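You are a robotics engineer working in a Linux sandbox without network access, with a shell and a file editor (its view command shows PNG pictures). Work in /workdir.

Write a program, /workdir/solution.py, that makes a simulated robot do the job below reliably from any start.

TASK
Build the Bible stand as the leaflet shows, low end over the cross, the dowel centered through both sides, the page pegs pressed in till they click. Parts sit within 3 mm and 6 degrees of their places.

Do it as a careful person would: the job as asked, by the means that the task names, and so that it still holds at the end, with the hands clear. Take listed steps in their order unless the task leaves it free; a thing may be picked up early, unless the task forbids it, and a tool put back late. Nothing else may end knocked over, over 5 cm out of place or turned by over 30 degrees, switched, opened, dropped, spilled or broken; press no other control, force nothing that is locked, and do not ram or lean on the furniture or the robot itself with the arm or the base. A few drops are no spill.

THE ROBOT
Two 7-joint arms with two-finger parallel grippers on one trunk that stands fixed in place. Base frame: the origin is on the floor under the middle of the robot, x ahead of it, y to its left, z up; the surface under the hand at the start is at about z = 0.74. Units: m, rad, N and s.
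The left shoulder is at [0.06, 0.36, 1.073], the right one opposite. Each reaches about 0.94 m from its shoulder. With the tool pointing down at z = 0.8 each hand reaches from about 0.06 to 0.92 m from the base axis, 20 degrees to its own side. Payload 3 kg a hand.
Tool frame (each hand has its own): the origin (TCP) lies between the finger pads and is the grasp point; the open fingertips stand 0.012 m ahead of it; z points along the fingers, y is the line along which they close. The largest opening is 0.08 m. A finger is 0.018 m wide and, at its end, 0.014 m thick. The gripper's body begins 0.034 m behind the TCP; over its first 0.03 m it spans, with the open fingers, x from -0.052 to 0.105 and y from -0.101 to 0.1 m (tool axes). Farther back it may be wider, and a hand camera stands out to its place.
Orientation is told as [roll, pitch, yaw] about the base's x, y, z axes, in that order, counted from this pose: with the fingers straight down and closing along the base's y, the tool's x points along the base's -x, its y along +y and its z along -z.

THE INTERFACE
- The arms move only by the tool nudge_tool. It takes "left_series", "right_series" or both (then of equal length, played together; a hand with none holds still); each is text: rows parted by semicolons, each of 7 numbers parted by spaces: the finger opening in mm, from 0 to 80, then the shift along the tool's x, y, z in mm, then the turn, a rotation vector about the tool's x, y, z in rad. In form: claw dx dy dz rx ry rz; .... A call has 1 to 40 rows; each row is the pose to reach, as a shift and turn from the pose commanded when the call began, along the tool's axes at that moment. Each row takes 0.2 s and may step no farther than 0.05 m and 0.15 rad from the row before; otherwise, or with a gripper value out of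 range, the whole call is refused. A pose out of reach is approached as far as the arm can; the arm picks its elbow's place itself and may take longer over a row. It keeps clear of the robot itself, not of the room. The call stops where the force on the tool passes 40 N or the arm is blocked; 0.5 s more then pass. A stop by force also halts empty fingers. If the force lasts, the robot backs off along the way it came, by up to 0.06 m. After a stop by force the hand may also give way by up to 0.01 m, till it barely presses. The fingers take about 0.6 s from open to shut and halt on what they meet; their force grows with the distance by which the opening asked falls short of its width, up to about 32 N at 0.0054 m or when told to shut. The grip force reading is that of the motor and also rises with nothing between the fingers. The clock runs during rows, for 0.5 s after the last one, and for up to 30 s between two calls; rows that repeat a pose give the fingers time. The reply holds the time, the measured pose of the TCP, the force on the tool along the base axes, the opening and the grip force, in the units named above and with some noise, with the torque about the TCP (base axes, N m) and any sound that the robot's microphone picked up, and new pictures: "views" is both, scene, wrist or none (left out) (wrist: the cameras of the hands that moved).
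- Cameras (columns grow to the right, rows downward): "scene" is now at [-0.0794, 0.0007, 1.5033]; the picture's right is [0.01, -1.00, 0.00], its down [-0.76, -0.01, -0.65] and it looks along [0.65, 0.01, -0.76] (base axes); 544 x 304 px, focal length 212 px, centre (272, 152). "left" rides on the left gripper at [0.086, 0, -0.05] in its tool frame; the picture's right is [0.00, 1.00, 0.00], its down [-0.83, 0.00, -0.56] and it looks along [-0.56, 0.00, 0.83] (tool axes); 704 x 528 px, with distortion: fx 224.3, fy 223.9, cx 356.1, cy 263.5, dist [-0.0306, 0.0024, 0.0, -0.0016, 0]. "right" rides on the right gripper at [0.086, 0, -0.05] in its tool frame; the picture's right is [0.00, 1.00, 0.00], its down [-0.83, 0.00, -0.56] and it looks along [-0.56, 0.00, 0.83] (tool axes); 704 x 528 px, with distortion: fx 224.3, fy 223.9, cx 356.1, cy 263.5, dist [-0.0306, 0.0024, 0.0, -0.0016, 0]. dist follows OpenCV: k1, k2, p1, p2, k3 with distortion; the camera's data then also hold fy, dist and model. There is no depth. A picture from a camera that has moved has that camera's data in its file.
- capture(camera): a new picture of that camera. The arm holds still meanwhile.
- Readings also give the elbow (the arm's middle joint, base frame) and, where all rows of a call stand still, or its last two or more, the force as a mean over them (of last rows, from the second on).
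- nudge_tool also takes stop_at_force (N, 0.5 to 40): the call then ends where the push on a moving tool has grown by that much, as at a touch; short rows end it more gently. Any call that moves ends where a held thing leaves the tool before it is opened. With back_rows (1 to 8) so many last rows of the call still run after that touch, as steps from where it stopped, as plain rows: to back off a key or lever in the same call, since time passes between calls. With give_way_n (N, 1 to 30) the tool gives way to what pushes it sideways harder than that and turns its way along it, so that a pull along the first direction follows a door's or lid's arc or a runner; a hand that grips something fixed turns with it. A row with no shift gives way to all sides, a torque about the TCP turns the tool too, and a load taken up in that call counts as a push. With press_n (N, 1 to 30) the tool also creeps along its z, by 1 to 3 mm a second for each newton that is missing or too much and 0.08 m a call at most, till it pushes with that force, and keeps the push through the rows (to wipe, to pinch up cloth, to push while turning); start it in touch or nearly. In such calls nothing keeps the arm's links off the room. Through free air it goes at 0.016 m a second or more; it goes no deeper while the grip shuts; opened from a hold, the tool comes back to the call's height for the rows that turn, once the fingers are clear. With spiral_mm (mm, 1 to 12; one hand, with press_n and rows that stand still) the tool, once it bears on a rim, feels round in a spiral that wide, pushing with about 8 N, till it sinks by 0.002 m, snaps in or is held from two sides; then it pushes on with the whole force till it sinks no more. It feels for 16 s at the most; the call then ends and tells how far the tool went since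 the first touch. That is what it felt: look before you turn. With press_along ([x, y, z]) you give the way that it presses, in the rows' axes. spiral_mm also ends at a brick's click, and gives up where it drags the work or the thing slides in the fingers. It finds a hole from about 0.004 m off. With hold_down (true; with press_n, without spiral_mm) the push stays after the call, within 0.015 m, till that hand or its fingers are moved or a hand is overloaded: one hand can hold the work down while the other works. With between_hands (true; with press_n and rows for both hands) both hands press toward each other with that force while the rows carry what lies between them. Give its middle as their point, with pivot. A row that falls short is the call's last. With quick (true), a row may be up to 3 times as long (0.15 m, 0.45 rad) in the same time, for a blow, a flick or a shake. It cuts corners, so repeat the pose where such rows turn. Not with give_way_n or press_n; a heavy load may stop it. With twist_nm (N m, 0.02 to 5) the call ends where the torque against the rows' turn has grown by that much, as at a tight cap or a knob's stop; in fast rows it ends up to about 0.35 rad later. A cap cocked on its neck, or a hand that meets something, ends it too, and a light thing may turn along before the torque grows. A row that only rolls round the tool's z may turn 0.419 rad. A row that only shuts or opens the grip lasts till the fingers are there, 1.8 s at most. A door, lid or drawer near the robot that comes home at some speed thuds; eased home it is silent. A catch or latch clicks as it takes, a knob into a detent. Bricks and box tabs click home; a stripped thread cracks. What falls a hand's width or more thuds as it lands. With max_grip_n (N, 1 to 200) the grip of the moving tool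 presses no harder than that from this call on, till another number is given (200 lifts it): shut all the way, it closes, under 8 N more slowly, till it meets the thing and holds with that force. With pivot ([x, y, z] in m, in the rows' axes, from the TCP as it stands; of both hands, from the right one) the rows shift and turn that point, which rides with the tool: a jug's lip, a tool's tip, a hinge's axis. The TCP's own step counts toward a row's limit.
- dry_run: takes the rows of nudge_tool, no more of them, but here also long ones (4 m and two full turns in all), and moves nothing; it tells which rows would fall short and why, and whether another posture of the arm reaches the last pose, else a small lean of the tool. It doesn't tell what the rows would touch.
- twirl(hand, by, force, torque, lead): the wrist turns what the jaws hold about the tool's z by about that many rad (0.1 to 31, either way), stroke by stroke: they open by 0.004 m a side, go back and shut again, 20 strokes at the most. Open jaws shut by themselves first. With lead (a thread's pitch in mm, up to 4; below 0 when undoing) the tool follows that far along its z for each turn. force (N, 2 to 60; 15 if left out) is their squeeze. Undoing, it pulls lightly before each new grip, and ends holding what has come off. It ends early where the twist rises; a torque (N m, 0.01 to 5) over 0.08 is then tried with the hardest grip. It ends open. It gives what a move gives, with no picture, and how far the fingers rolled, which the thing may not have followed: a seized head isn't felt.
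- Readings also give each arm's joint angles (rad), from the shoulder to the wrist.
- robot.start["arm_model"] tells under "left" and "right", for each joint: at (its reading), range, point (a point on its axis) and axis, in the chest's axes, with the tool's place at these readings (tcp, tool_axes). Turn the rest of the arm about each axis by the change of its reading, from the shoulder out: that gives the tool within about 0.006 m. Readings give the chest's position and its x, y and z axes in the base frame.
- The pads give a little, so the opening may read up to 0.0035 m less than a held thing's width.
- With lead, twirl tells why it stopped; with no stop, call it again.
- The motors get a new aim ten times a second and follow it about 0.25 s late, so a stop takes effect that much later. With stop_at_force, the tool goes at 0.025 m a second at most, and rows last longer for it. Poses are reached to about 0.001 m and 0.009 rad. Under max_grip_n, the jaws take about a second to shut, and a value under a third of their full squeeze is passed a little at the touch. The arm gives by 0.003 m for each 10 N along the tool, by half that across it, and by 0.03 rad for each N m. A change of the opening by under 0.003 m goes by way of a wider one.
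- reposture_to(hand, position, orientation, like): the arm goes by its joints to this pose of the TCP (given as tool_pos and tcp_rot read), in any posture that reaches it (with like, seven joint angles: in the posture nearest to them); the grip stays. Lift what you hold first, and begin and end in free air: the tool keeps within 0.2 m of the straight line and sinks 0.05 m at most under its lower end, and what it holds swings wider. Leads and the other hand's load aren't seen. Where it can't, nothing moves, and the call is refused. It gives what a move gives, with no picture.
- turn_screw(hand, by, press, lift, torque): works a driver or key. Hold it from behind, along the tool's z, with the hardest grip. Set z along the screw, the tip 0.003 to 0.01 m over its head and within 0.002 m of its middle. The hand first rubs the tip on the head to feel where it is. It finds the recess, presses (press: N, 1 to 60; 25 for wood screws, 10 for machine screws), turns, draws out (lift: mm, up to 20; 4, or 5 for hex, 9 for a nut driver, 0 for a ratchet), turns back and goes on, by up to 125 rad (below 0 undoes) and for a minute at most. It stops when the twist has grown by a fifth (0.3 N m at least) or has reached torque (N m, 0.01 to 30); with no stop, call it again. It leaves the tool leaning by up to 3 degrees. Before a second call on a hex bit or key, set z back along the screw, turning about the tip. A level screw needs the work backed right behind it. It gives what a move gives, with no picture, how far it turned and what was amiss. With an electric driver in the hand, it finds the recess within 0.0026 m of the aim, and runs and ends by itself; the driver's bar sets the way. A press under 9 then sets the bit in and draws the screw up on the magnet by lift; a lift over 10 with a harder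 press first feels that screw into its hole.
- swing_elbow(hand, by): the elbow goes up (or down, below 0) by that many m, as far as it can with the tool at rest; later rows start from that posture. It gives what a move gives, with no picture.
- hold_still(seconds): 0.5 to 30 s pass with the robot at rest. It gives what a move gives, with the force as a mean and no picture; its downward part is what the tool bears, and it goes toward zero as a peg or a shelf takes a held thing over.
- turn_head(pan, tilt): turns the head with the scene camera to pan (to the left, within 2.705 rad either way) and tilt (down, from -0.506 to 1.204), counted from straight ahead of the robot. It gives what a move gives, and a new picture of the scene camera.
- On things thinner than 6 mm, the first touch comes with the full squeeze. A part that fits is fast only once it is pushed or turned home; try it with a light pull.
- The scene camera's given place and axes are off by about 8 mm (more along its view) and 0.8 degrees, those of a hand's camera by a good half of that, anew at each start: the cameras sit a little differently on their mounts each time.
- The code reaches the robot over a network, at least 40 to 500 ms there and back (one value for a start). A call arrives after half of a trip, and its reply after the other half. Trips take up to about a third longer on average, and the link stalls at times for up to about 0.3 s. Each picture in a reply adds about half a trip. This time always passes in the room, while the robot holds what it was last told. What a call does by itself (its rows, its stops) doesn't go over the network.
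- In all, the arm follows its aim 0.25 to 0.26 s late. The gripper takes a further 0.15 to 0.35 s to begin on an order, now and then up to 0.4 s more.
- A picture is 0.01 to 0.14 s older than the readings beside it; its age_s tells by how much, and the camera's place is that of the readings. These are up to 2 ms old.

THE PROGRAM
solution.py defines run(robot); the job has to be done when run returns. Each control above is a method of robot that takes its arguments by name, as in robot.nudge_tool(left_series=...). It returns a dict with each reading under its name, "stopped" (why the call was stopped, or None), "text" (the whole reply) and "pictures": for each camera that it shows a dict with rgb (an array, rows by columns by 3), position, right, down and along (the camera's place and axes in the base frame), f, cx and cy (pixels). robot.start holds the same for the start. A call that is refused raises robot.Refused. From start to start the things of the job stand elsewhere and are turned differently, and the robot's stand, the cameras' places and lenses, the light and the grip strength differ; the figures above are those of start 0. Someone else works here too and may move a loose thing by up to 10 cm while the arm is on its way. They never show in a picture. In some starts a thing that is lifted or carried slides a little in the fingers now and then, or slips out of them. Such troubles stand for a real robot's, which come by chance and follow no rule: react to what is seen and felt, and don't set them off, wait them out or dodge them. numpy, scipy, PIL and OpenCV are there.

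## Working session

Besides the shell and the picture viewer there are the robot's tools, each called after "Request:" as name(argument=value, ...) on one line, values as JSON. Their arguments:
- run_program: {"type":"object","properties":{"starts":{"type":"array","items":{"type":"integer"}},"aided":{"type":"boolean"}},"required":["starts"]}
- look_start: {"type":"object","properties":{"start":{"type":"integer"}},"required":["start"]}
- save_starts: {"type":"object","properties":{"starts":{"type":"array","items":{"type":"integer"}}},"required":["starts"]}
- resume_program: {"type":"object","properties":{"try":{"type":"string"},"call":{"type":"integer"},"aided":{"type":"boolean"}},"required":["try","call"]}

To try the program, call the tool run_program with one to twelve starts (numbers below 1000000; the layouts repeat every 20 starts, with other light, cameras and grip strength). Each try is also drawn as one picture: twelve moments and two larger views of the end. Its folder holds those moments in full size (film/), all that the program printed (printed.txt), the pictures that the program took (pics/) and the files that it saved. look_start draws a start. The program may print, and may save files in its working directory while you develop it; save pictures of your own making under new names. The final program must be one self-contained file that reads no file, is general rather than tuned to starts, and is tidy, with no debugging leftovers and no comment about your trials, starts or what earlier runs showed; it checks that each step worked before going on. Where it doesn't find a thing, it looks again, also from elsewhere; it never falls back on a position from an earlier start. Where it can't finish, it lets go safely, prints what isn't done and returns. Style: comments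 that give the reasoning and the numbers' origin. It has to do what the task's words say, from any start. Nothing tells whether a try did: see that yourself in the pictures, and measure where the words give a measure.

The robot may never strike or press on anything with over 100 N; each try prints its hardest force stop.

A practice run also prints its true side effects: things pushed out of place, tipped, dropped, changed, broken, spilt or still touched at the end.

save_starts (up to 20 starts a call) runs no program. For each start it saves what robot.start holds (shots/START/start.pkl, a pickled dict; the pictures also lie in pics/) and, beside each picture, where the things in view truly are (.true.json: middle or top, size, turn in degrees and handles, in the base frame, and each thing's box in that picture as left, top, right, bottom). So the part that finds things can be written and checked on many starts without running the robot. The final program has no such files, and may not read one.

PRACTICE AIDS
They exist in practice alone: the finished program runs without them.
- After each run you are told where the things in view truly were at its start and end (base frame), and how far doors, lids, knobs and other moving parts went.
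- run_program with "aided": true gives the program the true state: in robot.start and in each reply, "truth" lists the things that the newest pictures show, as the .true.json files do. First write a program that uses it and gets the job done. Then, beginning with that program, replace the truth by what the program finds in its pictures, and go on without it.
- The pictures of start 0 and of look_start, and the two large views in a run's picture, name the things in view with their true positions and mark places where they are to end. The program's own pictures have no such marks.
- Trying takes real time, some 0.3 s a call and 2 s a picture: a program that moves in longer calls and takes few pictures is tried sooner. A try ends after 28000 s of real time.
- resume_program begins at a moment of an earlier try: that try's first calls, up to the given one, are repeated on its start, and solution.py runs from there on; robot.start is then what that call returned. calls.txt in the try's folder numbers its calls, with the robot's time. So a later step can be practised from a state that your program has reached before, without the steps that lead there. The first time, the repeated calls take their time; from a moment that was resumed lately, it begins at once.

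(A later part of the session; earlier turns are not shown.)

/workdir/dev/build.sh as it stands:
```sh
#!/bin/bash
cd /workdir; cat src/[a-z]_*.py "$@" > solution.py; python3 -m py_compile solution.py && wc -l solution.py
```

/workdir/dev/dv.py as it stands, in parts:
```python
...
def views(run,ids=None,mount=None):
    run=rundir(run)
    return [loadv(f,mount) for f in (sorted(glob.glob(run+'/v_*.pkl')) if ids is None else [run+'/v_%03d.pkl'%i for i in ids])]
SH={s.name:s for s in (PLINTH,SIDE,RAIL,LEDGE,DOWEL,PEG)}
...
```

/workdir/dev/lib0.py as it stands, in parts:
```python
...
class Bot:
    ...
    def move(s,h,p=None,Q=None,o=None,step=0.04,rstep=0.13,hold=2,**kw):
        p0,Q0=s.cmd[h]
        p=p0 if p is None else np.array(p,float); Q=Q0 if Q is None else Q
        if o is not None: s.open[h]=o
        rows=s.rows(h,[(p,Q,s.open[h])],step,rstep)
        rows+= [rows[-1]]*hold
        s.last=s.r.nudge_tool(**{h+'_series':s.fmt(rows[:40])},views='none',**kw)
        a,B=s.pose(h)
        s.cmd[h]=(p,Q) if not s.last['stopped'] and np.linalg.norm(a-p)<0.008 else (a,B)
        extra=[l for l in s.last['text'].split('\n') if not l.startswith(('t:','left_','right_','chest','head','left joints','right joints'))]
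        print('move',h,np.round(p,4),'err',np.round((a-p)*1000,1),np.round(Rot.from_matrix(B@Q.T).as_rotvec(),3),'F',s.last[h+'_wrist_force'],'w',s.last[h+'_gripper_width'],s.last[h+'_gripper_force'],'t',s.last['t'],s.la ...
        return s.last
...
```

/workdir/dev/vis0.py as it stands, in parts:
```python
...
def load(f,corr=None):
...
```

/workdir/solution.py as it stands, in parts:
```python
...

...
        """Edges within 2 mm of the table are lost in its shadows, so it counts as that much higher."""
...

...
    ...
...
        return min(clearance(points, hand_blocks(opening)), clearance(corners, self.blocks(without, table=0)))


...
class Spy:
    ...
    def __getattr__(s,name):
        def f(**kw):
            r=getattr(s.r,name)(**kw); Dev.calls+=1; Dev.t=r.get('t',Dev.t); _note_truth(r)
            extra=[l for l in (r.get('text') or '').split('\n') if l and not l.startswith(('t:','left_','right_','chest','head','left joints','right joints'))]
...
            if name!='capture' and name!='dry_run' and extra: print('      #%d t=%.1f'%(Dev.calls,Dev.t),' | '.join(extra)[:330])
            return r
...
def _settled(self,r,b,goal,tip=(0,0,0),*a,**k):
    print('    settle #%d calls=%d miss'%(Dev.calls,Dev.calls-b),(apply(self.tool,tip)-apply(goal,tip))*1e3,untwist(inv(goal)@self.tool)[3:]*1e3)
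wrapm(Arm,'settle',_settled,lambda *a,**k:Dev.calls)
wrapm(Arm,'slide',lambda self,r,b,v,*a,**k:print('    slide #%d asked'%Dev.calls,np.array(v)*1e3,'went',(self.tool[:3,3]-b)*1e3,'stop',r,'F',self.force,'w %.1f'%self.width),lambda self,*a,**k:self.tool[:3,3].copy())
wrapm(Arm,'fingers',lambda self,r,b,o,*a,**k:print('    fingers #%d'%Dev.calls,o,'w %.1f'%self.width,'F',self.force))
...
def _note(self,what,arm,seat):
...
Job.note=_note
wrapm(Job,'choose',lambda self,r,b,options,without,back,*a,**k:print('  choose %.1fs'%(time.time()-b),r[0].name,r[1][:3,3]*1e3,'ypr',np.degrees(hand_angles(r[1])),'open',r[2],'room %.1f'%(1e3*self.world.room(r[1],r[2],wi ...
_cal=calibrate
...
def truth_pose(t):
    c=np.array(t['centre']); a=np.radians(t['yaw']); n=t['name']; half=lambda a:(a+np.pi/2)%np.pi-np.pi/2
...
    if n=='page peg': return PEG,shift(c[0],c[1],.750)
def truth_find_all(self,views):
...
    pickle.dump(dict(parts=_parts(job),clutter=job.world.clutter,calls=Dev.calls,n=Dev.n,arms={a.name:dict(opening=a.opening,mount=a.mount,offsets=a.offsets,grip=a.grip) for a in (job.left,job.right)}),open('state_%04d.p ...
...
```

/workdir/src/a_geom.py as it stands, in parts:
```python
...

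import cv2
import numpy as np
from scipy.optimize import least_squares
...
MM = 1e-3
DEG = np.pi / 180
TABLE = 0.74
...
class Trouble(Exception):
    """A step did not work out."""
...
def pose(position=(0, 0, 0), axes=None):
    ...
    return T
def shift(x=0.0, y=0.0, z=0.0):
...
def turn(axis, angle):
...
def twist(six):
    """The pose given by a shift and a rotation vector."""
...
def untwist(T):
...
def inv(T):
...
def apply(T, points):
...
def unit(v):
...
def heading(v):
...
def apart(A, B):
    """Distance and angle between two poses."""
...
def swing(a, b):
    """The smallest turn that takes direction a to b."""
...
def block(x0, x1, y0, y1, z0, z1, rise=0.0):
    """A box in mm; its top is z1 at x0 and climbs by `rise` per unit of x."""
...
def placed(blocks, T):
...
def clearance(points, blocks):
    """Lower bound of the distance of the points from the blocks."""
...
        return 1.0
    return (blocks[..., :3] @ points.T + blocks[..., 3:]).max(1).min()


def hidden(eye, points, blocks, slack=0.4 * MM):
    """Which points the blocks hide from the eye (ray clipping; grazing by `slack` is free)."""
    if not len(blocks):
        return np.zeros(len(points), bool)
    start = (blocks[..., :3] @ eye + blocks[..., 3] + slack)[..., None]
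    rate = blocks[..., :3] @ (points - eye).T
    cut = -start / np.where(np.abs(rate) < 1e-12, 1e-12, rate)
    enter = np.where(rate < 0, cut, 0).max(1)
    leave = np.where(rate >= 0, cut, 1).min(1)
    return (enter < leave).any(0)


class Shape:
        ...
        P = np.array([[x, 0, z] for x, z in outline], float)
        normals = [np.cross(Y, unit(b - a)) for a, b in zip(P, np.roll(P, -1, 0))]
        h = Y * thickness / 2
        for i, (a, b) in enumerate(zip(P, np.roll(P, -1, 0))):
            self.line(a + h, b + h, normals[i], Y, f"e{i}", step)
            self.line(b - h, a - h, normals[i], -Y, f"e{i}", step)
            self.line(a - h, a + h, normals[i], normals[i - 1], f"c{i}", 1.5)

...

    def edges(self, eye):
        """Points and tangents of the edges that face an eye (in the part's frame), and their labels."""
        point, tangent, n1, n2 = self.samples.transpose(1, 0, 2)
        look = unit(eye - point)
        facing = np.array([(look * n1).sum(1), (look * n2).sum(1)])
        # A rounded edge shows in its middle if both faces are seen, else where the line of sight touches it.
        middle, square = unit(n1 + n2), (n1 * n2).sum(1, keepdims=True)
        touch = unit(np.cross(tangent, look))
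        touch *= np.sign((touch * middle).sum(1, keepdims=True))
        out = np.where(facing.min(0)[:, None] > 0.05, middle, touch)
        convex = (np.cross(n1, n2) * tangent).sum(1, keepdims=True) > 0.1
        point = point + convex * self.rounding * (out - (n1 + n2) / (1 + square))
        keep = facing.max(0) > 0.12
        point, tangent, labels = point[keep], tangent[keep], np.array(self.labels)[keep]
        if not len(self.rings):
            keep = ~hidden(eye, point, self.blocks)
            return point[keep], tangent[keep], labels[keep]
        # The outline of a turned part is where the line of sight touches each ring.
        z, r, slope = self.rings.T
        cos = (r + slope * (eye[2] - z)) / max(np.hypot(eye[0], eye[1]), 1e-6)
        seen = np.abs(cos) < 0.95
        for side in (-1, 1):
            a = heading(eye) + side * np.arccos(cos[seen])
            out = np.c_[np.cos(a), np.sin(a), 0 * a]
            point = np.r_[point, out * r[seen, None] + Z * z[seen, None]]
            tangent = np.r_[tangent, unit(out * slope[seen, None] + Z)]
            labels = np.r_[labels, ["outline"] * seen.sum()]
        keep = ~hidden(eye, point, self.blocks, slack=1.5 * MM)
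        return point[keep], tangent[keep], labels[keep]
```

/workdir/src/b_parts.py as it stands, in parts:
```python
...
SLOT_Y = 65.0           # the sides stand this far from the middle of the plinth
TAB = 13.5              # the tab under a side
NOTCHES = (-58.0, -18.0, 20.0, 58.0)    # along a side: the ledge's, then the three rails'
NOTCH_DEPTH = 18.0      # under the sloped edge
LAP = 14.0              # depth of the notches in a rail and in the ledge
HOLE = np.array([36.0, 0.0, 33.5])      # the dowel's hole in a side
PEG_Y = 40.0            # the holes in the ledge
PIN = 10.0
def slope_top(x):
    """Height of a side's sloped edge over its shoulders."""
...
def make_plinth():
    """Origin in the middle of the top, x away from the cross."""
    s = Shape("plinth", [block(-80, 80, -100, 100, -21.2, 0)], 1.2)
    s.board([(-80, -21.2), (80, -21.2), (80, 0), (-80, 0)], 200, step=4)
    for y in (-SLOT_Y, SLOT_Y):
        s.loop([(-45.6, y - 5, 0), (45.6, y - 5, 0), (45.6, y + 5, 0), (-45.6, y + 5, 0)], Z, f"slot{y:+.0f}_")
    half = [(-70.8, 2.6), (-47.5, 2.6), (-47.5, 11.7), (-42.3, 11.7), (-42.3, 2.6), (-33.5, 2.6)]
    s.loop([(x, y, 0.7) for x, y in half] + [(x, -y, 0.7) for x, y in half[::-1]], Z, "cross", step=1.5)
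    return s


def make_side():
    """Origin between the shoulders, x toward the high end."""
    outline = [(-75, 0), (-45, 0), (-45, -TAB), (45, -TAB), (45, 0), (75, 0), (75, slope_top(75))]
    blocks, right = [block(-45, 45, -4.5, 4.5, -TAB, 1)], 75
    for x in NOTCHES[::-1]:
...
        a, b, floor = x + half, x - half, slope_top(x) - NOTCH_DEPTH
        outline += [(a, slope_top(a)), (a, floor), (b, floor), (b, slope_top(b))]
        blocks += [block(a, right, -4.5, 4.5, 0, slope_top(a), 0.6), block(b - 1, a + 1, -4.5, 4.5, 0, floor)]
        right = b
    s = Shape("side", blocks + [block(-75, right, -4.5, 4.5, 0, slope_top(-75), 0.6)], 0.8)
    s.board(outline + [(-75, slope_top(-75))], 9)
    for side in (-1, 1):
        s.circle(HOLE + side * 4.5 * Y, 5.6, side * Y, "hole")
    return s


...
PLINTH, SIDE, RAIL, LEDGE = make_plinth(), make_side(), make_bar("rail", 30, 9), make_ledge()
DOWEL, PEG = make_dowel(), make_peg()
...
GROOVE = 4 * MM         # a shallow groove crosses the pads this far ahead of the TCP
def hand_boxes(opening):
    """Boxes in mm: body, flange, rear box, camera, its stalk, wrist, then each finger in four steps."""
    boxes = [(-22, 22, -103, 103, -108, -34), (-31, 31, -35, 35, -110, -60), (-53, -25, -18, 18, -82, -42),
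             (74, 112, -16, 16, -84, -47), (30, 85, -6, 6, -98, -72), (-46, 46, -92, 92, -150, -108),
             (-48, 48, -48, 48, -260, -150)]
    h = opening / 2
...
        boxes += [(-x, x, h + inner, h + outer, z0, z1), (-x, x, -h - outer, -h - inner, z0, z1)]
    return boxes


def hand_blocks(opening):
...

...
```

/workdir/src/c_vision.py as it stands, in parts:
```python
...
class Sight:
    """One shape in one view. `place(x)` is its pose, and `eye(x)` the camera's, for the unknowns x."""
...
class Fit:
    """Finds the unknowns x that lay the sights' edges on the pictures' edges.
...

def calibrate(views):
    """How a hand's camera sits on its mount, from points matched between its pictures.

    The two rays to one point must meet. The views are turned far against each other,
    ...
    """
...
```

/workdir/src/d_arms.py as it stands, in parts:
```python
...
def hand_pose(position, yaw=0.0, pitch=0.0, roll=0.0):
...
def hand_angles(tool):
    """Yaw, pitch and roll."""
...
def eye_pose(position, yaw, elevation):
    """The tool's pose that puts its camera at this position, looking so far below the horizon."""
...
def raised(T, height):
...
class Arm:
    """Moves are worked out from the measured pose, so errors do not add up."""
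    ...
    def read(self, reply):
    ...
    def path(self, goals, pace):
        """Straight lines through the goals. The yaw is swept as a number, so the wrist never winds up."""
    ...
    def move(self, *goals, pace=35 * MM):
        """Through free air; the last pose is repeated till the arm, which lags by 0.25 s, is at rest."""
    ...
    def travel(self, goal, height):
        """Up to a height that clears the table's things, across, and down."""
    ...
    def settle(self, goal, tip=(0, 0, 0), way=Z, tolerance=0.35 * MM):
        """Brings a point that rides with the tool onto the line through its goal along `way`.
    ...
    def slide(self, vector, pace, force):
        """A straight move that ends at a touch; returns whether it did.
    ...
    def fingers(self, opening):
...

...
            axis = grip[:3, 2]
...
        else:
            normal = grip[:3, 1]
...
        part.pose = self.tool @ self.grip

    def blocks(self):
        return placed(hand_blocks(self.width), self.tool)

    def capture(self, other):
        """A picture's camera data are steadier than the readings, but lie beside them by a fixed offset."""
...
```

View /workdir/dev/a.png

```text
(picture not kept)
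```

```bash
cd /workdir && python3 - <<'E'
s=open('src/b_parts.py').read()
s=s.replace("NOTCH_DEPTH = 18.4 ","NOTCH_DEPTH = 18.0 ")
s=s.replace("half = 6.5 if x == NOTCHES[0] else 5.0","half = 6.35 if x == NOTCHES[0] else 4.85")
s=s.replace("(x, y, 0.5)","(x, y, 0.7)").replace("(x, -y, 0.5)","(x, -y, 0.7)")
s=s.replace('''    for x, inner, outer, z0, z1 in ((9, 0, 14.5, -7, 11.5), (10, 5, 20, -14, -7), (10.5, 9, 25, -21, -14),
                                    (11, 12, 26.5, -34, -21)):''','''    for x, inner, outer, z0, z1 in ((9, 0, 14.5, -7, 11.5), (10, 5, 20, -14, -7), (10.5, 9, 24, -19, -14),
                                    (11, 12, 26.5, -34, -19)):''')
s+='''

def hand_corners(opening):
    return np.array([(b[i], b[j], b[k]) for b in hand_boxes(opening) for i in (0, 1) for j in (2, 3) for k in (4, 5)]) * MM
'''
open('src/b_parts.py','w').write(s)
s=open('src/a_geom.py').read()
s=s.replace('''    def edges(self, eye):''','''    def skeleton(self):
        """Points on the edges and round the rings."""
        around = np.arange(8) * np.pi / 4
        rings = [(r * np.cos(a), r * np.sin(a), z) for z, r, _ in self.rings for a in around]
        return np.r_[self.samples[:, 0], np.reshape(rings, (-1, 3))]

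    def edges(self, eye):''')
open('src/a_geom.py','w').write(s)
E
cat > src/e_world.py <<'E'


# --------------------------------------------------------------------------
# What is known of the table.
# --------------------------------------------------------------------------

PLINTH_TOP = TABLE + 21.2 * MM
FOUND = 0.45            # edge support: a part in its true place gives 0.6 to 0.9, a wrong place under 0.4
TABLE_BLOCK = block(-2000, 2000, -2000, 2000, 0, TABLE / MM + 2)


class Part:
    def __init__(self, shape, place, seat=None):
        self.shape, self.pose, self.seat = shape, place, seat

    def blocks(self):
        return placed(self.shape.blocks, self.pose)


def spread(x=0.0, y=0.0, z=0.0, rx=0.0, ry=0.0, rz=0.0):
    """Standard deviations, given in mm and degrees."""
    return np.maximum(np.r_[x * MM, y * MM, z * MM, rx * DEG, ry * DEG, rz * DEG], 1e-6)


def level(T):
    """The pose with its tilt taken out."""
    return shift(*T[:3, 3]) @ turn(Z, heading(T[:3, 0]))


class World:
    def __init__(self):
        self.parts, self.plinth = [], None
        self.clutter = np.zeros((0, 3))

    def mounted(self, shape=None):
        return [part for part in self.parts if part.seat and shape in (None, part.shape)]

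    def loose(self, shape):
        return [part for part in self.parts if part.shape is shape and not part.seat]

    def stand(self):
        return [self.plinth] + self.mounted()

    def blocks(self, without):
        return np.concatenate([part.blocks() for part in self.parts if part is not without] + [[TABLE_BLOCK]])

    def fit(self, group, views, frame, deviations, search=True):
        """Fits parts as one rigid body; the deviations are along the axes of `frame`. Nothing is moved yet."""
        sights = []
        for part in group:
            others, inside = self.blocks(part), inv(frame) @ part.pose
            sights += [Sight(view, part.shape, lambda x, inside=inside: frame @ twist(x) @ inside, others) for view in views]
        fit = Fit(sights, deviations, search)
        fit.motion = frame @ twist(fit.x) @ inv(frame)
        return fit

    def locate(self, group, views, frame, *ranges):
        """Moves the parts to the best fit. A wider range counts only if it fits clearly better."""
        best = None
        for deviations in ranges:
            fit = self.fit(group, views, frame, deviations)
            if best is None or fit.support > best.support + 0.03:
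                best = fit
        if best.support < FOUND:
            raise Trouble(f"the {group[0].shape.name} is not where it was")
        for part in group:
            part.pose = best.motion @ part.pose
        return best

    def see_resting(self, part, views):
        """A thing at rest keeps its height and tilt, and one picture would tell those badly."""
        frame = shift(*part.pose[:3, 3])
        self.locate([part], views, frame, spread(1.5, 1.5, 0.2, 0.1, 0.1, 0.7), spread(6, 6, 0.2, 0.1, 0.1, 3))

    def see_stand(self, views):
        """Finds the stand, then sets each camera right by it, so that what is measured next is measured against it."""
        self.locate(self.stand(), views, self.plinth.pose, spread(1, 1, rz=0.4), spread(5, 5, rz=2))
        for view in views:
            eye = view.eye
            sights = [Sight(view, part.shape, lambda x, T=part.pose: T, self.blocks(part), lambda x: eye @ twist(x))
                      for part in self.stand()]
            view.eye = eye @ twist(Fit(sights, spread(0.4, 0.4, 0.4, 0.06, 0.06, 0.06), search=False).x)
        # Each side has 0.5 mm of play in its slot.
        for side in self.mounted(SIDE):
            side.pose = self.fit([side], views, side.pose, spread(0.3, 0.2), search=False).motion @ side.pose

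    def room(self, tool, opening, without=None):
        """How near a hand in this pose comes to anything; below zero if it hits."""
        others = [part for part in self.parts if part is not without]
        points = np.concatenate([apply(part.pose, part.shape.points) for part in others] + [self.clutter])
        points = apply(inv(tool), points[np.linalg.norm(points - tool[:3, 3], axis=1) < 0.25])
        corners = apply(tool, hand_corners(opening))
        return min(clearance(points, hand_blocks(opening)), clearance(corners, self.blocks(without)) + 2 * MM)
E
python3 - <<'E'
s=open('/workdir/src/a_geom.py').read()
s=s.replace("import cv2\n","from functools import cached_property\n\nimport cv2\n",1)
s=s.replace("    def skeleton(self):","    @cached_property\n    def points(self):")
s=s.replace("    if not len(blocks):\n        return 1.0","    if not len(blocks) or not len(points):\n        return 1.0")
open('/workdir/src/a_geom.py','w').write(s)
s=open('/workdir/src/e_world.py').read()
s=s.replace("TABLE_BLOCK = block(-2000, 2000, -2000, 2000, 0, TABLE / MM + 2)\n","")
s=s.replace("""    def blocks(self, without):
        return np.concatenate([part.blocks() for part in self.parts if part is not without] + [[TABLE_BLOCK]])
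""","""    def blocks(self, without, table=2.0):
        \"\"\"Edges within 2 mm of the table are lost in its shadows, so it counts as that much higher.\"\"\"
        top = block(-2000, 2000, -2000, 2000, 0, TABLE / MM + table)
        return np.concatenate([part.blocks() for part in self.parts if part is not without] + [[top]])
""")
s=s.replace("clearance(corners, self.blocks(without)) + 2 * MM)","clearance(corners, self.blocks(without, table=0)))")
open('/workdir/src/e_world.py','w').write(s)
E
cat > src/f_task.py <<'E'


# --------------------------------------------------------------------------
# The job.
# --------------------------------------------------------------------------

HIGH = TABLE + 0.24     # a carried side clears the other one, and the stand, when the tool is this high

# Where the left camera looks over the table from (x, y, z, yaw, elevation); mirrored for the right.
SURVEY = [(0.38, 0.26, 1.10, 0, 75), (0.48, 0.42, 1.02, -75, 55), (0.57, 0.24, 1.06, -90, 85),
          (0.31, 0.22, 1.00, -25, 52), (0.40, 0.04, 1.01, 0, 68), (0.54, -0.02, 1.03, 55, 62),
          (0.34, 0.12, 1.04, 35, 80)]


class Seat:
    """Where a part belongs, in mm from the middle of the plinth's top."""

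    def __init__(self, name, shape, position, axes=np.eye(4)):
        self.name, self.shape, self.pose = name, shape, shift(*np.array(position) * MM) @ axes


def bar_top(shape, x):
    return slope_top(x) - NOTCH_DEPTH - LAP + shape.height


ACROSS = turn(Z, -90 * DEG)
# In the leaflet's order. The rails go in from the lowest up, so that the hand never reaches down beside one.
SEATS = ([Seat("right side", SIDE, (0, -SLOT_Y, 0)), Seat("left side", SIDE, (0, SLOT_Y, 0)),
          Seat("dowel", DOWEL, HOLE, turn(X, -90 * DEG))] +
         [Seat(f"{name} rail", RAIL, (x, 0, bar_top(RAIL, x)), ACROSS) for name, x in zip(("low", "middle", "top"), NOTCHES[1:])] +
         [Seat("ledge", LEDGE, (NOTCHES[0], 0, bar_top(LEDGE, NOTCHES[0])), ACROSS)] +
         [Seat(f"{name} peg", PEG, (NOTCHES[0], y, bar_top(LEDGE, NOTCHES[0]))) for name, y in (("right", -PEG_Y), ("left", PEG_Y))])


class Job:
    def __init__(self, robot):
        self.left, self.right = Arm(robot, "left"), Arm(robot, "right")
        self.world = World()

    def other(self, arm):
        return self.right if arm is self.left else self.left

    def park(self, arm):
        goal = hand_pose((0.40, 0.42 * arm.sign, TABLE + 0.36))
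        if apart(arm.tool, goal)[0] > 10 * MM:
            arm.travel(goal, HIGH)

    # ---- Looking

    def look(self, arm):
        return arm.capture(self.other(arm))

    def survey(self, arm):
        views = []
        for x, y, z, yaw, elevation in SURVEY:
            arm.move(eye_pose(np.array([x, y * arm.sign, z]), yaw * arm.sign * DEG, elevation * DEG))
            views.append(self.look(arm))
        self.park(arm)
        return views

    def begin(self):
        self.park(self.left)
        self.park(self.right)
        views = []
        for arm in (self.left, self.right):
            own = self.survey(arm)
            arm.mount = calibrate(own)
            for view in own:
                view.eye = view.nominal @ arm.mount
            views += own
        self.world.find_all(views)

    def watch(self, arm, spots):
        """Pictures of the stand by the working hand, and by the other from these spots (camera, target; plinth mm)."""
        watcher, views = self.other(arm), []
        if not watcher.part:
            watcher.opening = 80
        goals = []
        for spot in spots:
            eye, target = apply(self.world.plinth.pose, np.array(spot) * MM)
            goals.append(eye_pose(eye, heading(target - eye), np.arcsin(unit(eye - target)[2])))
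        for goal in sorted(goals, key=lambda T: apart(T, watcher.tool)[0]):
            if apart(watcher.tool, goal)[0] > 20 * MM:
                watcher.travel(goal, HIGH)
            views.append(self.look(watcher))
        views.append(self.look(arm))
        self.world.see_stand(views)
        if arm.part:
            # Between the pads a part can slide and turn in their plane only.
            self.world.locate([arm.part], views, arm.tool, spread(1, 0.5, 1, 0.4, 0.8, 0.4), spread(5, 0.5, 5, 0.4, 5, 0.4))
            arm.grip = inv(arm.tool) @ arm.part.pose
        return views

    def place_of(self, seat):
        """A seat's pose in the room. Once both sides stand, the rest goes by them."""
        frame, sides = self.world.plinth.pose, self.world.mounted(SIDE)
        if len(sides) == 2 and seat.shape is not SIDE:
            right, left = (side.pose[:3, 3] for side in sorted(sides, key=lambda side: side.seat.pose[1, 3]))
            frame = shift(*(left + right) / 2) @ turn(Z, heading(left - right) - 90 * DEG)
        return frame @ seat.pose

    # ---- Taking

    def choose(self, options, without, back):
        """Of (cost, arm, tool pose, opening), the cheapest that has 4 mm of room there and on its way in."""
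        best, least = None, np.inf
        for option in sorted(options, key=lambda option: option[0]):
            cost, arm, tool, opening = option
            if cost >= least:
                break
            if not -175 * DEG < arm.sign * hand_angles(tool)[0] < 95 * DEG:     # the last joint's range
                continue
            way = [tool, tool @ shift(z=-back), shift(z=0.04) @ tool @ shift(z=-back)]
            room = min(self.world.room(T, opening, without) for T in way)
            cost += 3 * max(0, 4 - room / MM)
            if room > -1 * MM and cost < least:
                best, least = option, cost
        if best is None:
            raise Trouble("there is no room for the hand")
        return best[1:]

    def take(self, part, options, back):
        arm, tool, opening = self.choose(options, part, back)
        grasp = inv(part.pose) @ tool
        self.park(self.other(arm))
        arm.opening = opening
        arm.travel(shift(z=0.06) @ tool @ shift(z=-back), HIGH)
        views = [self.look(arm)]
        self.world.see_resting(part, views)
        arm.move(part.pose @ grasp @ shift(z=-back))
        self.world.see_resting(part, views + [self.look(arm)])
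        self.grab(arm, part, part.pose @ grasp, back)
        arm.move(shift(z=0.04) @ arm.tool, pace=8 * MM)
        arm.move(raised(arm.tool, HIGH))
        return arm

    def grab(self, arm, part, tool, back):
        arm.settle(tool @ shift(z=-back), way=tool[:3, 2], tolerance=0.6 * MM)
        if arm.slide(tool[:3, 3] - arm.tool[:3, 3], 3 * MM, 3):
            raise Trouble(f"the fingers touched something on their way to the {part.shape.name}")
        arm.settle(tool, way=tool[:3, 2], tolerance=0.5 * MM)
        arm.fingers(0)
        if arm.width < 3:
            raise Trouble(f"the fingers missed the {part.shape.name}")
        arm.hold(part)

    def release(self, arm, opening, back):
        arm.part = None
        arm.fingers(opening)
        arm.move(arm.tool @ shift(z=-back), pace=8 * MM)

    # ---- Setting in

    def set_in(self, arm, seat, heights, tip, spots, force):
        """Lowers the held part into its seat, lining it up anew at each of the heights (mm over the seat)."""
        part = arm.part

        def tool(height):
            return shift(z=height * MM) @ self.place_of(seat) @ inv(arm.grip)

        def height():
            return (part.pose[2, 3] - self.place_of(seat)[2, 3]) / MM

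        arm.travel(tool(heights[0] + 30), HIGH)
        self.watch(arm, spots)
        arm.move(tool(heights[0] + 3), pace=15 * MM)
        touched = False
        for _ in range(10):
            self.watch(arm, spots)
            self.note("look", arm, seat)
            if touched and height() < 1.2:
                return
            start = min(height() + 2.5 * touched, heights[0])
            arm.settle(tool(start), apply(arm.grip, np.array(tip) * MM))
            end = max([h for h in heights if h < start - 4], default=-4)
            touched = arm.slide(Z * (end - height()) * MM, 1 * MM, force)
        raise Trouble(f"the {seat.name} does not go in")

    def check(self, arm, part, seat, spots):
        """After letting go: the part must be seen in its seat."""
        views = self.watch(arm, spots)
        self.world.locate([part], views, part.pose, spread(1, 1, 1, 0.7, 0.7, 0.7))
        self.note("free", part, seat)
        part.pose, part.seat = self.place_of(seat), seat

    def mount_side(self, seat):
        side = max(self.world.loose(SIDE), key=lambda part: part.pose[1, 3])
        # On the sloped edge and square to it, over the side's centre of weight.
        grasp = level(side.pose) @ hand_pose((8 * MM, 0, 66 * MM), pitch=-31 * DEG)
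        arm = self.take(side, [(0, self.right, grasp, 18), (1, self.right, grasp, 15)], 0.04)
        spots = [((-160, 320, 170), (0, 0, 50))]
        self.set_in(arm, seat, [TAB + 2], (0, 0, -TAB), spots, 5)
        self.release(arm, 24, 0.04)
        self.check(arm, side, seat, spots)

    def mount_bar(self, seat):
        bar = min(self.world.loose(seat.shape), key=lambda part: part.pose[1, 3])
        # 8 mm off the middle the hand's rear box and its camera both pass the sides.
        options = [(abs(roll) / 3 + (4 - depth) / 2 + (10 - gap) / 4, self.left,
                    level(bar.pose) @ turn(Z, flip) @ hand_pose((-8 * MM, 0, -depth * MM), roll=roll * DEG),
                    bar.shape.thickness + gap)
                   for flip in (0, np.pi) for depth in (4, 1, -2) for roll in (0, -5, 5, -10, 10) for gap in (10, 6)]
        arm = self.take(bar, options, 0.03)
        if arm.grip[0, 0] > 0:
            arm.grip = arm.grip @ turn(Z, np.pi)
        spots = [((-200, -250, 190), (0, 0, 70))]
        # The bar's legs reach the side's upper tooth first, then its notches' roofs do.
        tooth = NOTCH_DEPTH + 0.6 * (bar.shape.thickness / 2 + 1)
        self.set_in(arm, seat, [tooth + LAP + 2, tooth + 2], (0, 0, LAP - bar.shape.height), spots, 5)
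        self.release(arm, bar.shape.thickness + 10, 0.03)
        self.check(arm, bar, seat, spots)

    def mount_dowel(self, seat):
        dowel, = self.world.loose(DOWEL)
        arm = self.right
        front = ((-250, 20, 180), (36, -30, 33))
        above = ((-90, 150, 290), (36, 20, 33))

        def end_grasp(T, reach, tilt, roll):
            """At the end that lies toward -z of T; leaning outward by `tilt`, and about the dowel toward the robot by `roll`."""
            axis = T[:3, 2]
            along = hand_pose(apply(T, -reach * MM * Z), heading(axis), -np.arcsin(axis[2]))
            return along @ turn(X, roll * DEG) @ turn(Y, -tilt * DEG) @ shift(z=-GROOVE)

        def line(y):
            """The dowel on the holes' line with its middle at y."""
            return self.place_of(seat) @ shift(z=y * MM)

        def reached():
            return apply(inv(line(0)), dowel.pose[:3, 3])[2] / MM

        def tool(y):
            return line(y) @ inv(arm.grip)

        def roll_to(roll):
            """A dowel may turn about itself, so its own x axis is chosen to give the hand this roll."""
            axis = arm.grip[:3, 2]
            hand = end_grasp(line(0), 0, 0, roll)
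            hand = hand @ swing(axis, -X)
            arm.grip = pose(arm.grip[:3, 3], (inv(hand) @ line(0))[:3, :3])

        def thread(y, spots):
            """The tip goes 7 mm into the side at y."""
            start = y - 4.5 - 90
            for _ in range(5):
                arm.slide(tool(start - 4)[:3, 3] - arm.tool[:3, 3], 3 * MM, 3)
                self.watch(arm, spots)
                self.note("before", arm, seat)
                arm.settle(tool(start - 2), apply(arm.grip, 90 * MM * Z), line(0)[:3, 2])
                touched = arm.slide(line(0)[:3, 2] * (start + 7 - reached()) * MM, 1 * MM, 1.5)
                self.watch(arm, spots)
                self.note("after", arm, seat)
                if reached() > start + 4:
                    return
            raise Trouble("the dowel does not go into its hole")

        options = [(abs(roll) / 6 + abs(tilt) / 3 + 3 * (flip > 0), arm, end_grasp(dowel.pose @ turn(X, flip), 78, tilt, roll), 22)
                   for flip in (0, np.pi) for tilt in (0, -10, 10, -20, 20) for roll in (0, -8, 8, -15, 15, -22, 22)]
        self.take(dowel, options, 0.03)
        if arm.grip[0, 2] > 0:
            arm.grip = arm.grip @ turn(X, np.pi)
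        roll_to(12)
        arm.travel(tool(-SLOT_Y - 110), HIGH)
        self.watch(arm, [front])
        thread(-SLOT_Y, [front])
        for y in (-110, -SLOT_Y):
            arm.slide(tool(y)[:3, 3] - arm.tool[:3, 3], 2 * MM, 2)
            self.watch(arm, [front])
            self.note("on", arm, seat)
        arm.part = None
        arm.fingers(22)
        views = self.watch(arm, [front])
        self.world.locate([dowel], views, dowel.pose, spread(0.5, 0.5, 1, 3, 3))
        self.note("free", dowel, seat)
        grasp = end_grasp(dowel.pose, 82, 27, 12)
        arm.move(grasp)
        self.grab(arm, dowel, grasp, 0)
        roll_to(12)
        self.watch(arm, [front, above])
        thread(SLOT_Y, [front, above])
        arm.part = None
        arm.fingers(22)

        def pusher(y):
            return end_grasp(line(y), 90, 29, 12) @ shift(9 * MM, 0, GROOVE - 11.5 * MM)

        arm.move(pusher(reached() - 8))
        arm.fingers(0)
        for _ in range(4):
            views = self.watch(arm, [front])
            self.world.locate([dowel], views, dowel.pose, spread(0.4, 0.4, 3, 0.3, 0.3))
            self.note("push", dowel, seat)
            if abs(reached()) < 1:
                break
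            arm.settle(pusher(reached() - 3), way=line(0)[:3, 2], tolerance=0.7 * MM)
            arm.slide(pusher(0)[:3, 3] - arm.tool[:3, 3], 1.5 * MM, 3)
            dowel.pose = line(0)
        arm.move(pusher(-15))
        dowel.seat = seat

    def mount_peg(self, seat):
        peg = min(self.world.loose(PEG), key=lambda part: part.pose[1, 3])
        options = [(abs(yaw) / 40 + abs(tilt) / 4 + (height - 16) / 2 + 3 * (arm.sign * peg.pose[1, 3] < 0), arm,
                    hand_pose(apply(peg.pose, height * MM * Z), yaw * DEG, tilt * DEG) @ shift(z=-GROOVE), 28)
                   for arm in (self.left, self.right) for yaw in range(-165, 180, 15) for tilt in (0, -15, 15, -30, 30) for height in (16, 20)]
        arm = self.take(peg, options, 0.035)
        place = self.place_of(seat)
        tools = [place @ turn(Z, yaw * DEG) @ inv(arm.grip) for yaw in range(0, 360, 10)]
        tool = self.choose([(abs(hand_angles(T)[0]) / DEG / 20, arm, T, 22) for T in tools], peg, 0.02)[1]
        arm.grip = inv(tool) @ place
        y = seat.pose[1, 3] / MM
        spots = [((-170, y - 270 * arm.sign, 170), (NOTCHES[0], y, 75))]
        self.press_peg(arm, seat, spots)
        self.release(arm, 24, 0.04)
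        self.check(arm, peg, seat, spots)

    def press_peg(self, arm, seat, spots):
        def tool(height):
            return shift(z=height * MM) @ self.place_of(seat) @ inv(arm.grip)

        arm.travel(tool(40), HIGH)
        self.watch(arm, spots)
        arm.move(tool(15), pace=15 * MM)
        self.watch(arm, spots)
        arm.settle(tool(12), apply(arm.grip, -PIN * MM * Z))
        for force in (3, 8, 14, 20, 28):
            arm.slide(Z * (tool(-3 - 0.3 * force)[2, 3] - arm.tool[2, 3]), 0.7 * MM, force)
            self.watch(arm, spots)
            self.note("pressed", arm, seat)

    def mount(self, seat):
        {SIDE: self.mount_side, DOWEL: self.mount_dowel, RAIL: self.mount_bar, LEDGE: self.mount_bar, PEG: self.mount_peg}[seat.shape](seat)
E
python3 - <<'E'
s=open('/workdir/src/d_arms.py').read()
s=s.replace('''    def blocks(self):
        return placed(hand_blocks''','''    def hold(self, part):
        """The closing fingers bring a part's middle between them, and lay it against their pads."""
        grip = inv(self.tool) @ part.pose
        if len(part.shape.rings):
            axis = grip[:3, 2]
            nearest = grip[:3, 3] - axis * (axis @ grip[:3, 3])
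            square = shift(*nearest * [1, 0, 1]) @ swing(axis, axis * [1, 0, 1]) @ shift(*-nearest)
        else:
            normal = grip[:3, 1]
            square = swing(normal, normal * Y) @ shift(*-normal * (normal @ grip[:3, 3]))
        self.part, self.grip = part, square @ grip
        part.pose = self.tool @ self.grip

    def blocks(self):
        return placed(hand_blocks''')
open('/workdir/src/d_arms.py','w').write(s)
E
cat > dev/hook.py <<'E'

# ======================= dev instrumentation =======================
import pickle, time, traceback, sys, glob
np.set_printoptions(suppress=True,linewidth=220,precision=2)
class Dev: n=0; truth={}; t=0; calls=0; save=True; verbose=True; tag=''; last_truth=[]
def _note_truth(r):
    tr=r.get('truth')
    if isinstance(tr,dict): tr=tr.get('things',[]) if 'things' in tr else [t for v in tr.values() for t in (v['things'] if isinstance(v,dict) else v)]
    Dev.last_truth=tr or Dev.last_truth
    for t in tr or []:
        if 'centre' in t: Dev.truth[(t['name'],tuple(t['centre']))]=t
class Spy:
    def __init__(s,r): s.r=r; s.start=r.start; s.Refused=r.Refused; _note_truth(r.start)
    def __getattr__(s,name):
        def f(**kw):
            r=getattr(s.r,name)(**kw); Dev.calls+=1; Dev.t=r.get('t',Dev.t); _note_truth(r)
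            extra=[l for l in (r.get('text') or '').split('\n') if l and not l.startswith(('t:','left_','right_','chest','head','left joints','right joints'))]
            extra=[l.replace('the force on the tool changed by as much as was asked; the commanded pose now lies on the row\'s line, as far along as the tool got','touch') for l in extra]
            if name!='capture' and name!='dry_run' and extra: print('      #%d t=%.1f'%(Dev.calls,Dev.t),' | '.join(extra)[:330])
            return r
        return f
def _fmt(T): return '%s %s'%(T[:3,3]*1e3,np.degrees(Rotation.from_matrix(T[:3,:3]).as_euler('xyz')))
def wrapm(cls,name,after=None,before=None):
    old=getattr(cls,name)
    def new(self,*a,**k):
        b=before(self,*a,**k) if before else None
        r=old(self,*a,**k)
        if after: after(self,r,b,*a,**k)
        return r
    setattr(cls,name,new)
def _settled(self,r,b,goal,tip=(0,0,0),*a,**k):
    print('    settle #%d calls=%d miss'%(Dev.calls,Dev.calls-b),(apply(self.tool,tip)-apply(goal,tip))*1e3,untwist(inv(goal)@self.tool)[3:]*1e3)
wrapm(Arm,'settle',_settled,lambda *a,**k:Dev.calls)
wrapm(Arm,'slide',lambda self,r,b,v,*a,**k:print('    slide #%d asked'%Dev.calls,np.array(v)*1e3,'went',(self.tool[:3,3]-b)*1e3,'stop',r,'F',self.force,'w %.1f'%self.width),lambda self,*a,**k:self.tool[:3,3].copy())
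wrapm(Arm,'fingers',lambda self,r,b,o,*a,**k:print('    fingers #%d'%Dev.calls,o,'w %.1f'%self.width,'F',self.force))
def _parts(job): return [(p.shape.name,p.pose,p.seat and p.seat.name,[a.name for a in (job.left,job.right) if a.part is p]) for p in job.world.parts]
def _captured(self,v,b,other):
    Dev.n+=1; v.n=Dev.n; v.hand=self.name
    if Dev.save:
        d=dict(png=cv2.imencode('.png',v.rgb)[1],nominal=v.nominal,eye=v.eye,blockers=v.blockers,focal=v.focal,centre=v.centre,dist=v.dist,hand=self.name,
               tools={a.name:a.tool for a in (self,other)},widths={a.name:a.width for a in (self,other)},call=Dev.calls,truth=Dev.last_truth,parts=_parts(Dev.job))
        pickle.dump(d,open('v_%03d.pkl'%Dev.n,'wb'))
wrapm(Arm,'capture',_captured)
def _fitted(self,fit,b,*a,**k): Dev.sups.append('%.2f'%fit.support)
Dev.sups=[]
wrapm(World,'fit',_fitted)
_loc=World.locate
def _locate(self,group,views,*a,**k):
    Dev.sups=[]; ids=[v.n for v in views]; head='  locate #%d %s+%d v%s'%(Dev.calls,group[0].shape.name,len(group)-1,ids if len(ids)<5 else 'many')
    try: fit=_loc(self,group,views,*a,**k)
    except Trouble: print(head,'FAILED',Dev.sups); raise
    print(head,'sup','/'.join(Dev.sups),'n %d x'%fit.count,fit.x[:3]*1e3,np.degrees(fit.x[3:6]),'at',_fmt(group[0].pose)); return fit
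World.locate=_locate
def _note(self,what,arm,seat):
    part=getattr(arm,'part',arm)
    print('  NOTE #%d'%Dev.calls,what,'in seat frame',_fmt(inv(self.place_of(seat))@part.pose),'F',getattr(arm,'force',''))
Job.note=_note
wrapm(Job,'choose',lambda self,r,b,options,without,back,*a,**k:print('  choose %.1fs'%(time.time()-b),r[0].name,r[1][:3,3]*1e3,'ypr',np.degrees(hand_angles(r[1])),'open',r[2],'room %.1f'%(1e3*self.world.room(r[1],r[2],without))),lambda *a,**k:time.time())
_cal=calibrate
def calibrate(views):
    t=time.time(); T=_cal(views); print('calibrate',untwist(T)*1e3,'%.1fs'%(time.time()-t)); return T
def truth_pose(t):
    c=np.array(t['centre']); a=np.radians(t['yaw']); n=t['name']; half=lambda a:(a+np.pi/2)%np.pi-np.pi/2
    if n=='stand plinth': return PLINTH,shift(c[0],c[1],PLINTH_TOP)@turn(Z,half(a+np.pi/2))
    if n=='sloped stand side': return SIDE,shift(c[0],c[1],.7581)@turn(Z,half(a+np.pi/2))
    if n=='notched rail': return RAIL,shift(c[0],c[1],t['foot_top_z'][1]-.0002)@turn(Z,half(a))
    if n=='book ledge': return LEDGE,shift(c[0],c[1],t['foot_top_z'][1]-.0002)@turn(Z,half(a))
    if n=='long dowel': return DOWEL,shift(c[0],c[1],.7565)@turn(Z,half(a+np.pi/2))@turn(X,-np.pi/2)
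    if n=='page peg': return PEG,shift(c[0],c[1],.750)
def truth_find_all(self,views):
    self.parts=[Part(*truth_pose(t)) for t in Dev.truth.values() if truth_pose(t)]
    self.plinth=[p for p in self.parts if p.shape is PLINTH][0]
    for p in self.parts: self.locate([p],views,shift(*p.pose[:3,3]),spread(1.5,1.5,rz=.7))
def save_state(job,tag):
    pickle.dump(dict(parts=_parts(job),clutter=job.world.clutter,calls=Dev.calls,n=Dev.n,arms={a.name:dict(opening=a.opening,mount=a.mount,offsets=a.offsets,grip=a.grip) for a in (job.left,job.right)}),open('state_%04d.pkl'%Dev.calls,'wb'))
    print('== %s  (call %d, t=%.0f)'%(tag,Dev.calls,Dev.t))
def load_state(job,f):
    d=pickle.load(open(f,'rb')); SH={s.name:s for s in (PLINTH,SIDE,RAIL,LEDGE,DOWEL,PEG)}; ST={s.name:s for s in SEATS}
    job.world.parts=[Part(SH[n],T,ST.get(s)) for n,T,s,h in d['parts']]; job.world.clutter=d['clutter']; Dev.calls=d['calls']; Dev.n=d['n']
    job.world.plinth=[p for p in job.world.parts if p.shape is PLINTH][0]
    for a in (job.left,job.right):
        a.__dict__.update(d['arms'][a.name])
        for p,q in zip(job.world.parts,d['parts']):
            if a.name in q[3]: a.part=p
E
cat > dev/x1.py <<'E'
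World.find_all=truth_find_all
RESUME=None
def run(robot):
    job=Dev.job=Job(Spy(robot))
    try:
        if RESUME: load_state(job,glob.glob('/workdir/runs/%03d_*/state_%04d.pkl'%RESUME)[0])
        else: job.begin()
        for seat in SEATS:
            if any(p.seat is seat for p in job.world.parts): continue
            for k in range(3):
                save_state(job,seat.name)
                try: job.mount(seat); break
                except Trouble as e:
                    print('TROUBLE',e)
                    if 'slipped' not in str(e): raise
                    for arm in (job.left,job.right):
                        if arm.opening==0: arm.opening=60; arm.move(raised(arm.tool,HIGH)); job.look(arm)
                    print([t for t in Dev.last_truth if seat.shape.name in t['name']])
                    c=[truth_pose(t)[1] for t in Dev.last_truth if truth_pose(t) and truth_pose(t)[0] is seat.shape]
                    part=max(job.world.loose(seat.shape),key=lambda p:p.pose[2,3])
                    part.pose=min(c,key=lambda T:apart(T,part.pose)[0])
        job.park(job.left); job.park(job.right)
    except Exception: traceback.print_exc(file=sys.stdout)
E
dev/build.sh dev/hook.py dev/x1.py && python3 - <<'E'
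import sys; sys.path.insert(0,'/workdir/dev')
from dv import *
# sign conventions of the dowel grasp: roll toward the robot, tilt outward
T=shift(.6,0,.8)@turn(X,-np.pi/2)
along=hand_pose(apply(T,-78*MM*Z),heading(T[:3,2]),0)
for r,t in ((12,0),(0,27)):
    G=along@turn(X,r*DEG)@turn(Y,-t*DEG); print(r,t,'hand back direction',-G[:3,2],'tool x',G[:3,0])
E
```

```text
1173 solution.py
12 0 hand back direction [-0.21  0.    0.98] tool x [-0. -1.  0.]
0 27 hand back direction [-0.   -0.45  0.89] tool x [-0.   -0.89 -0.45]
```

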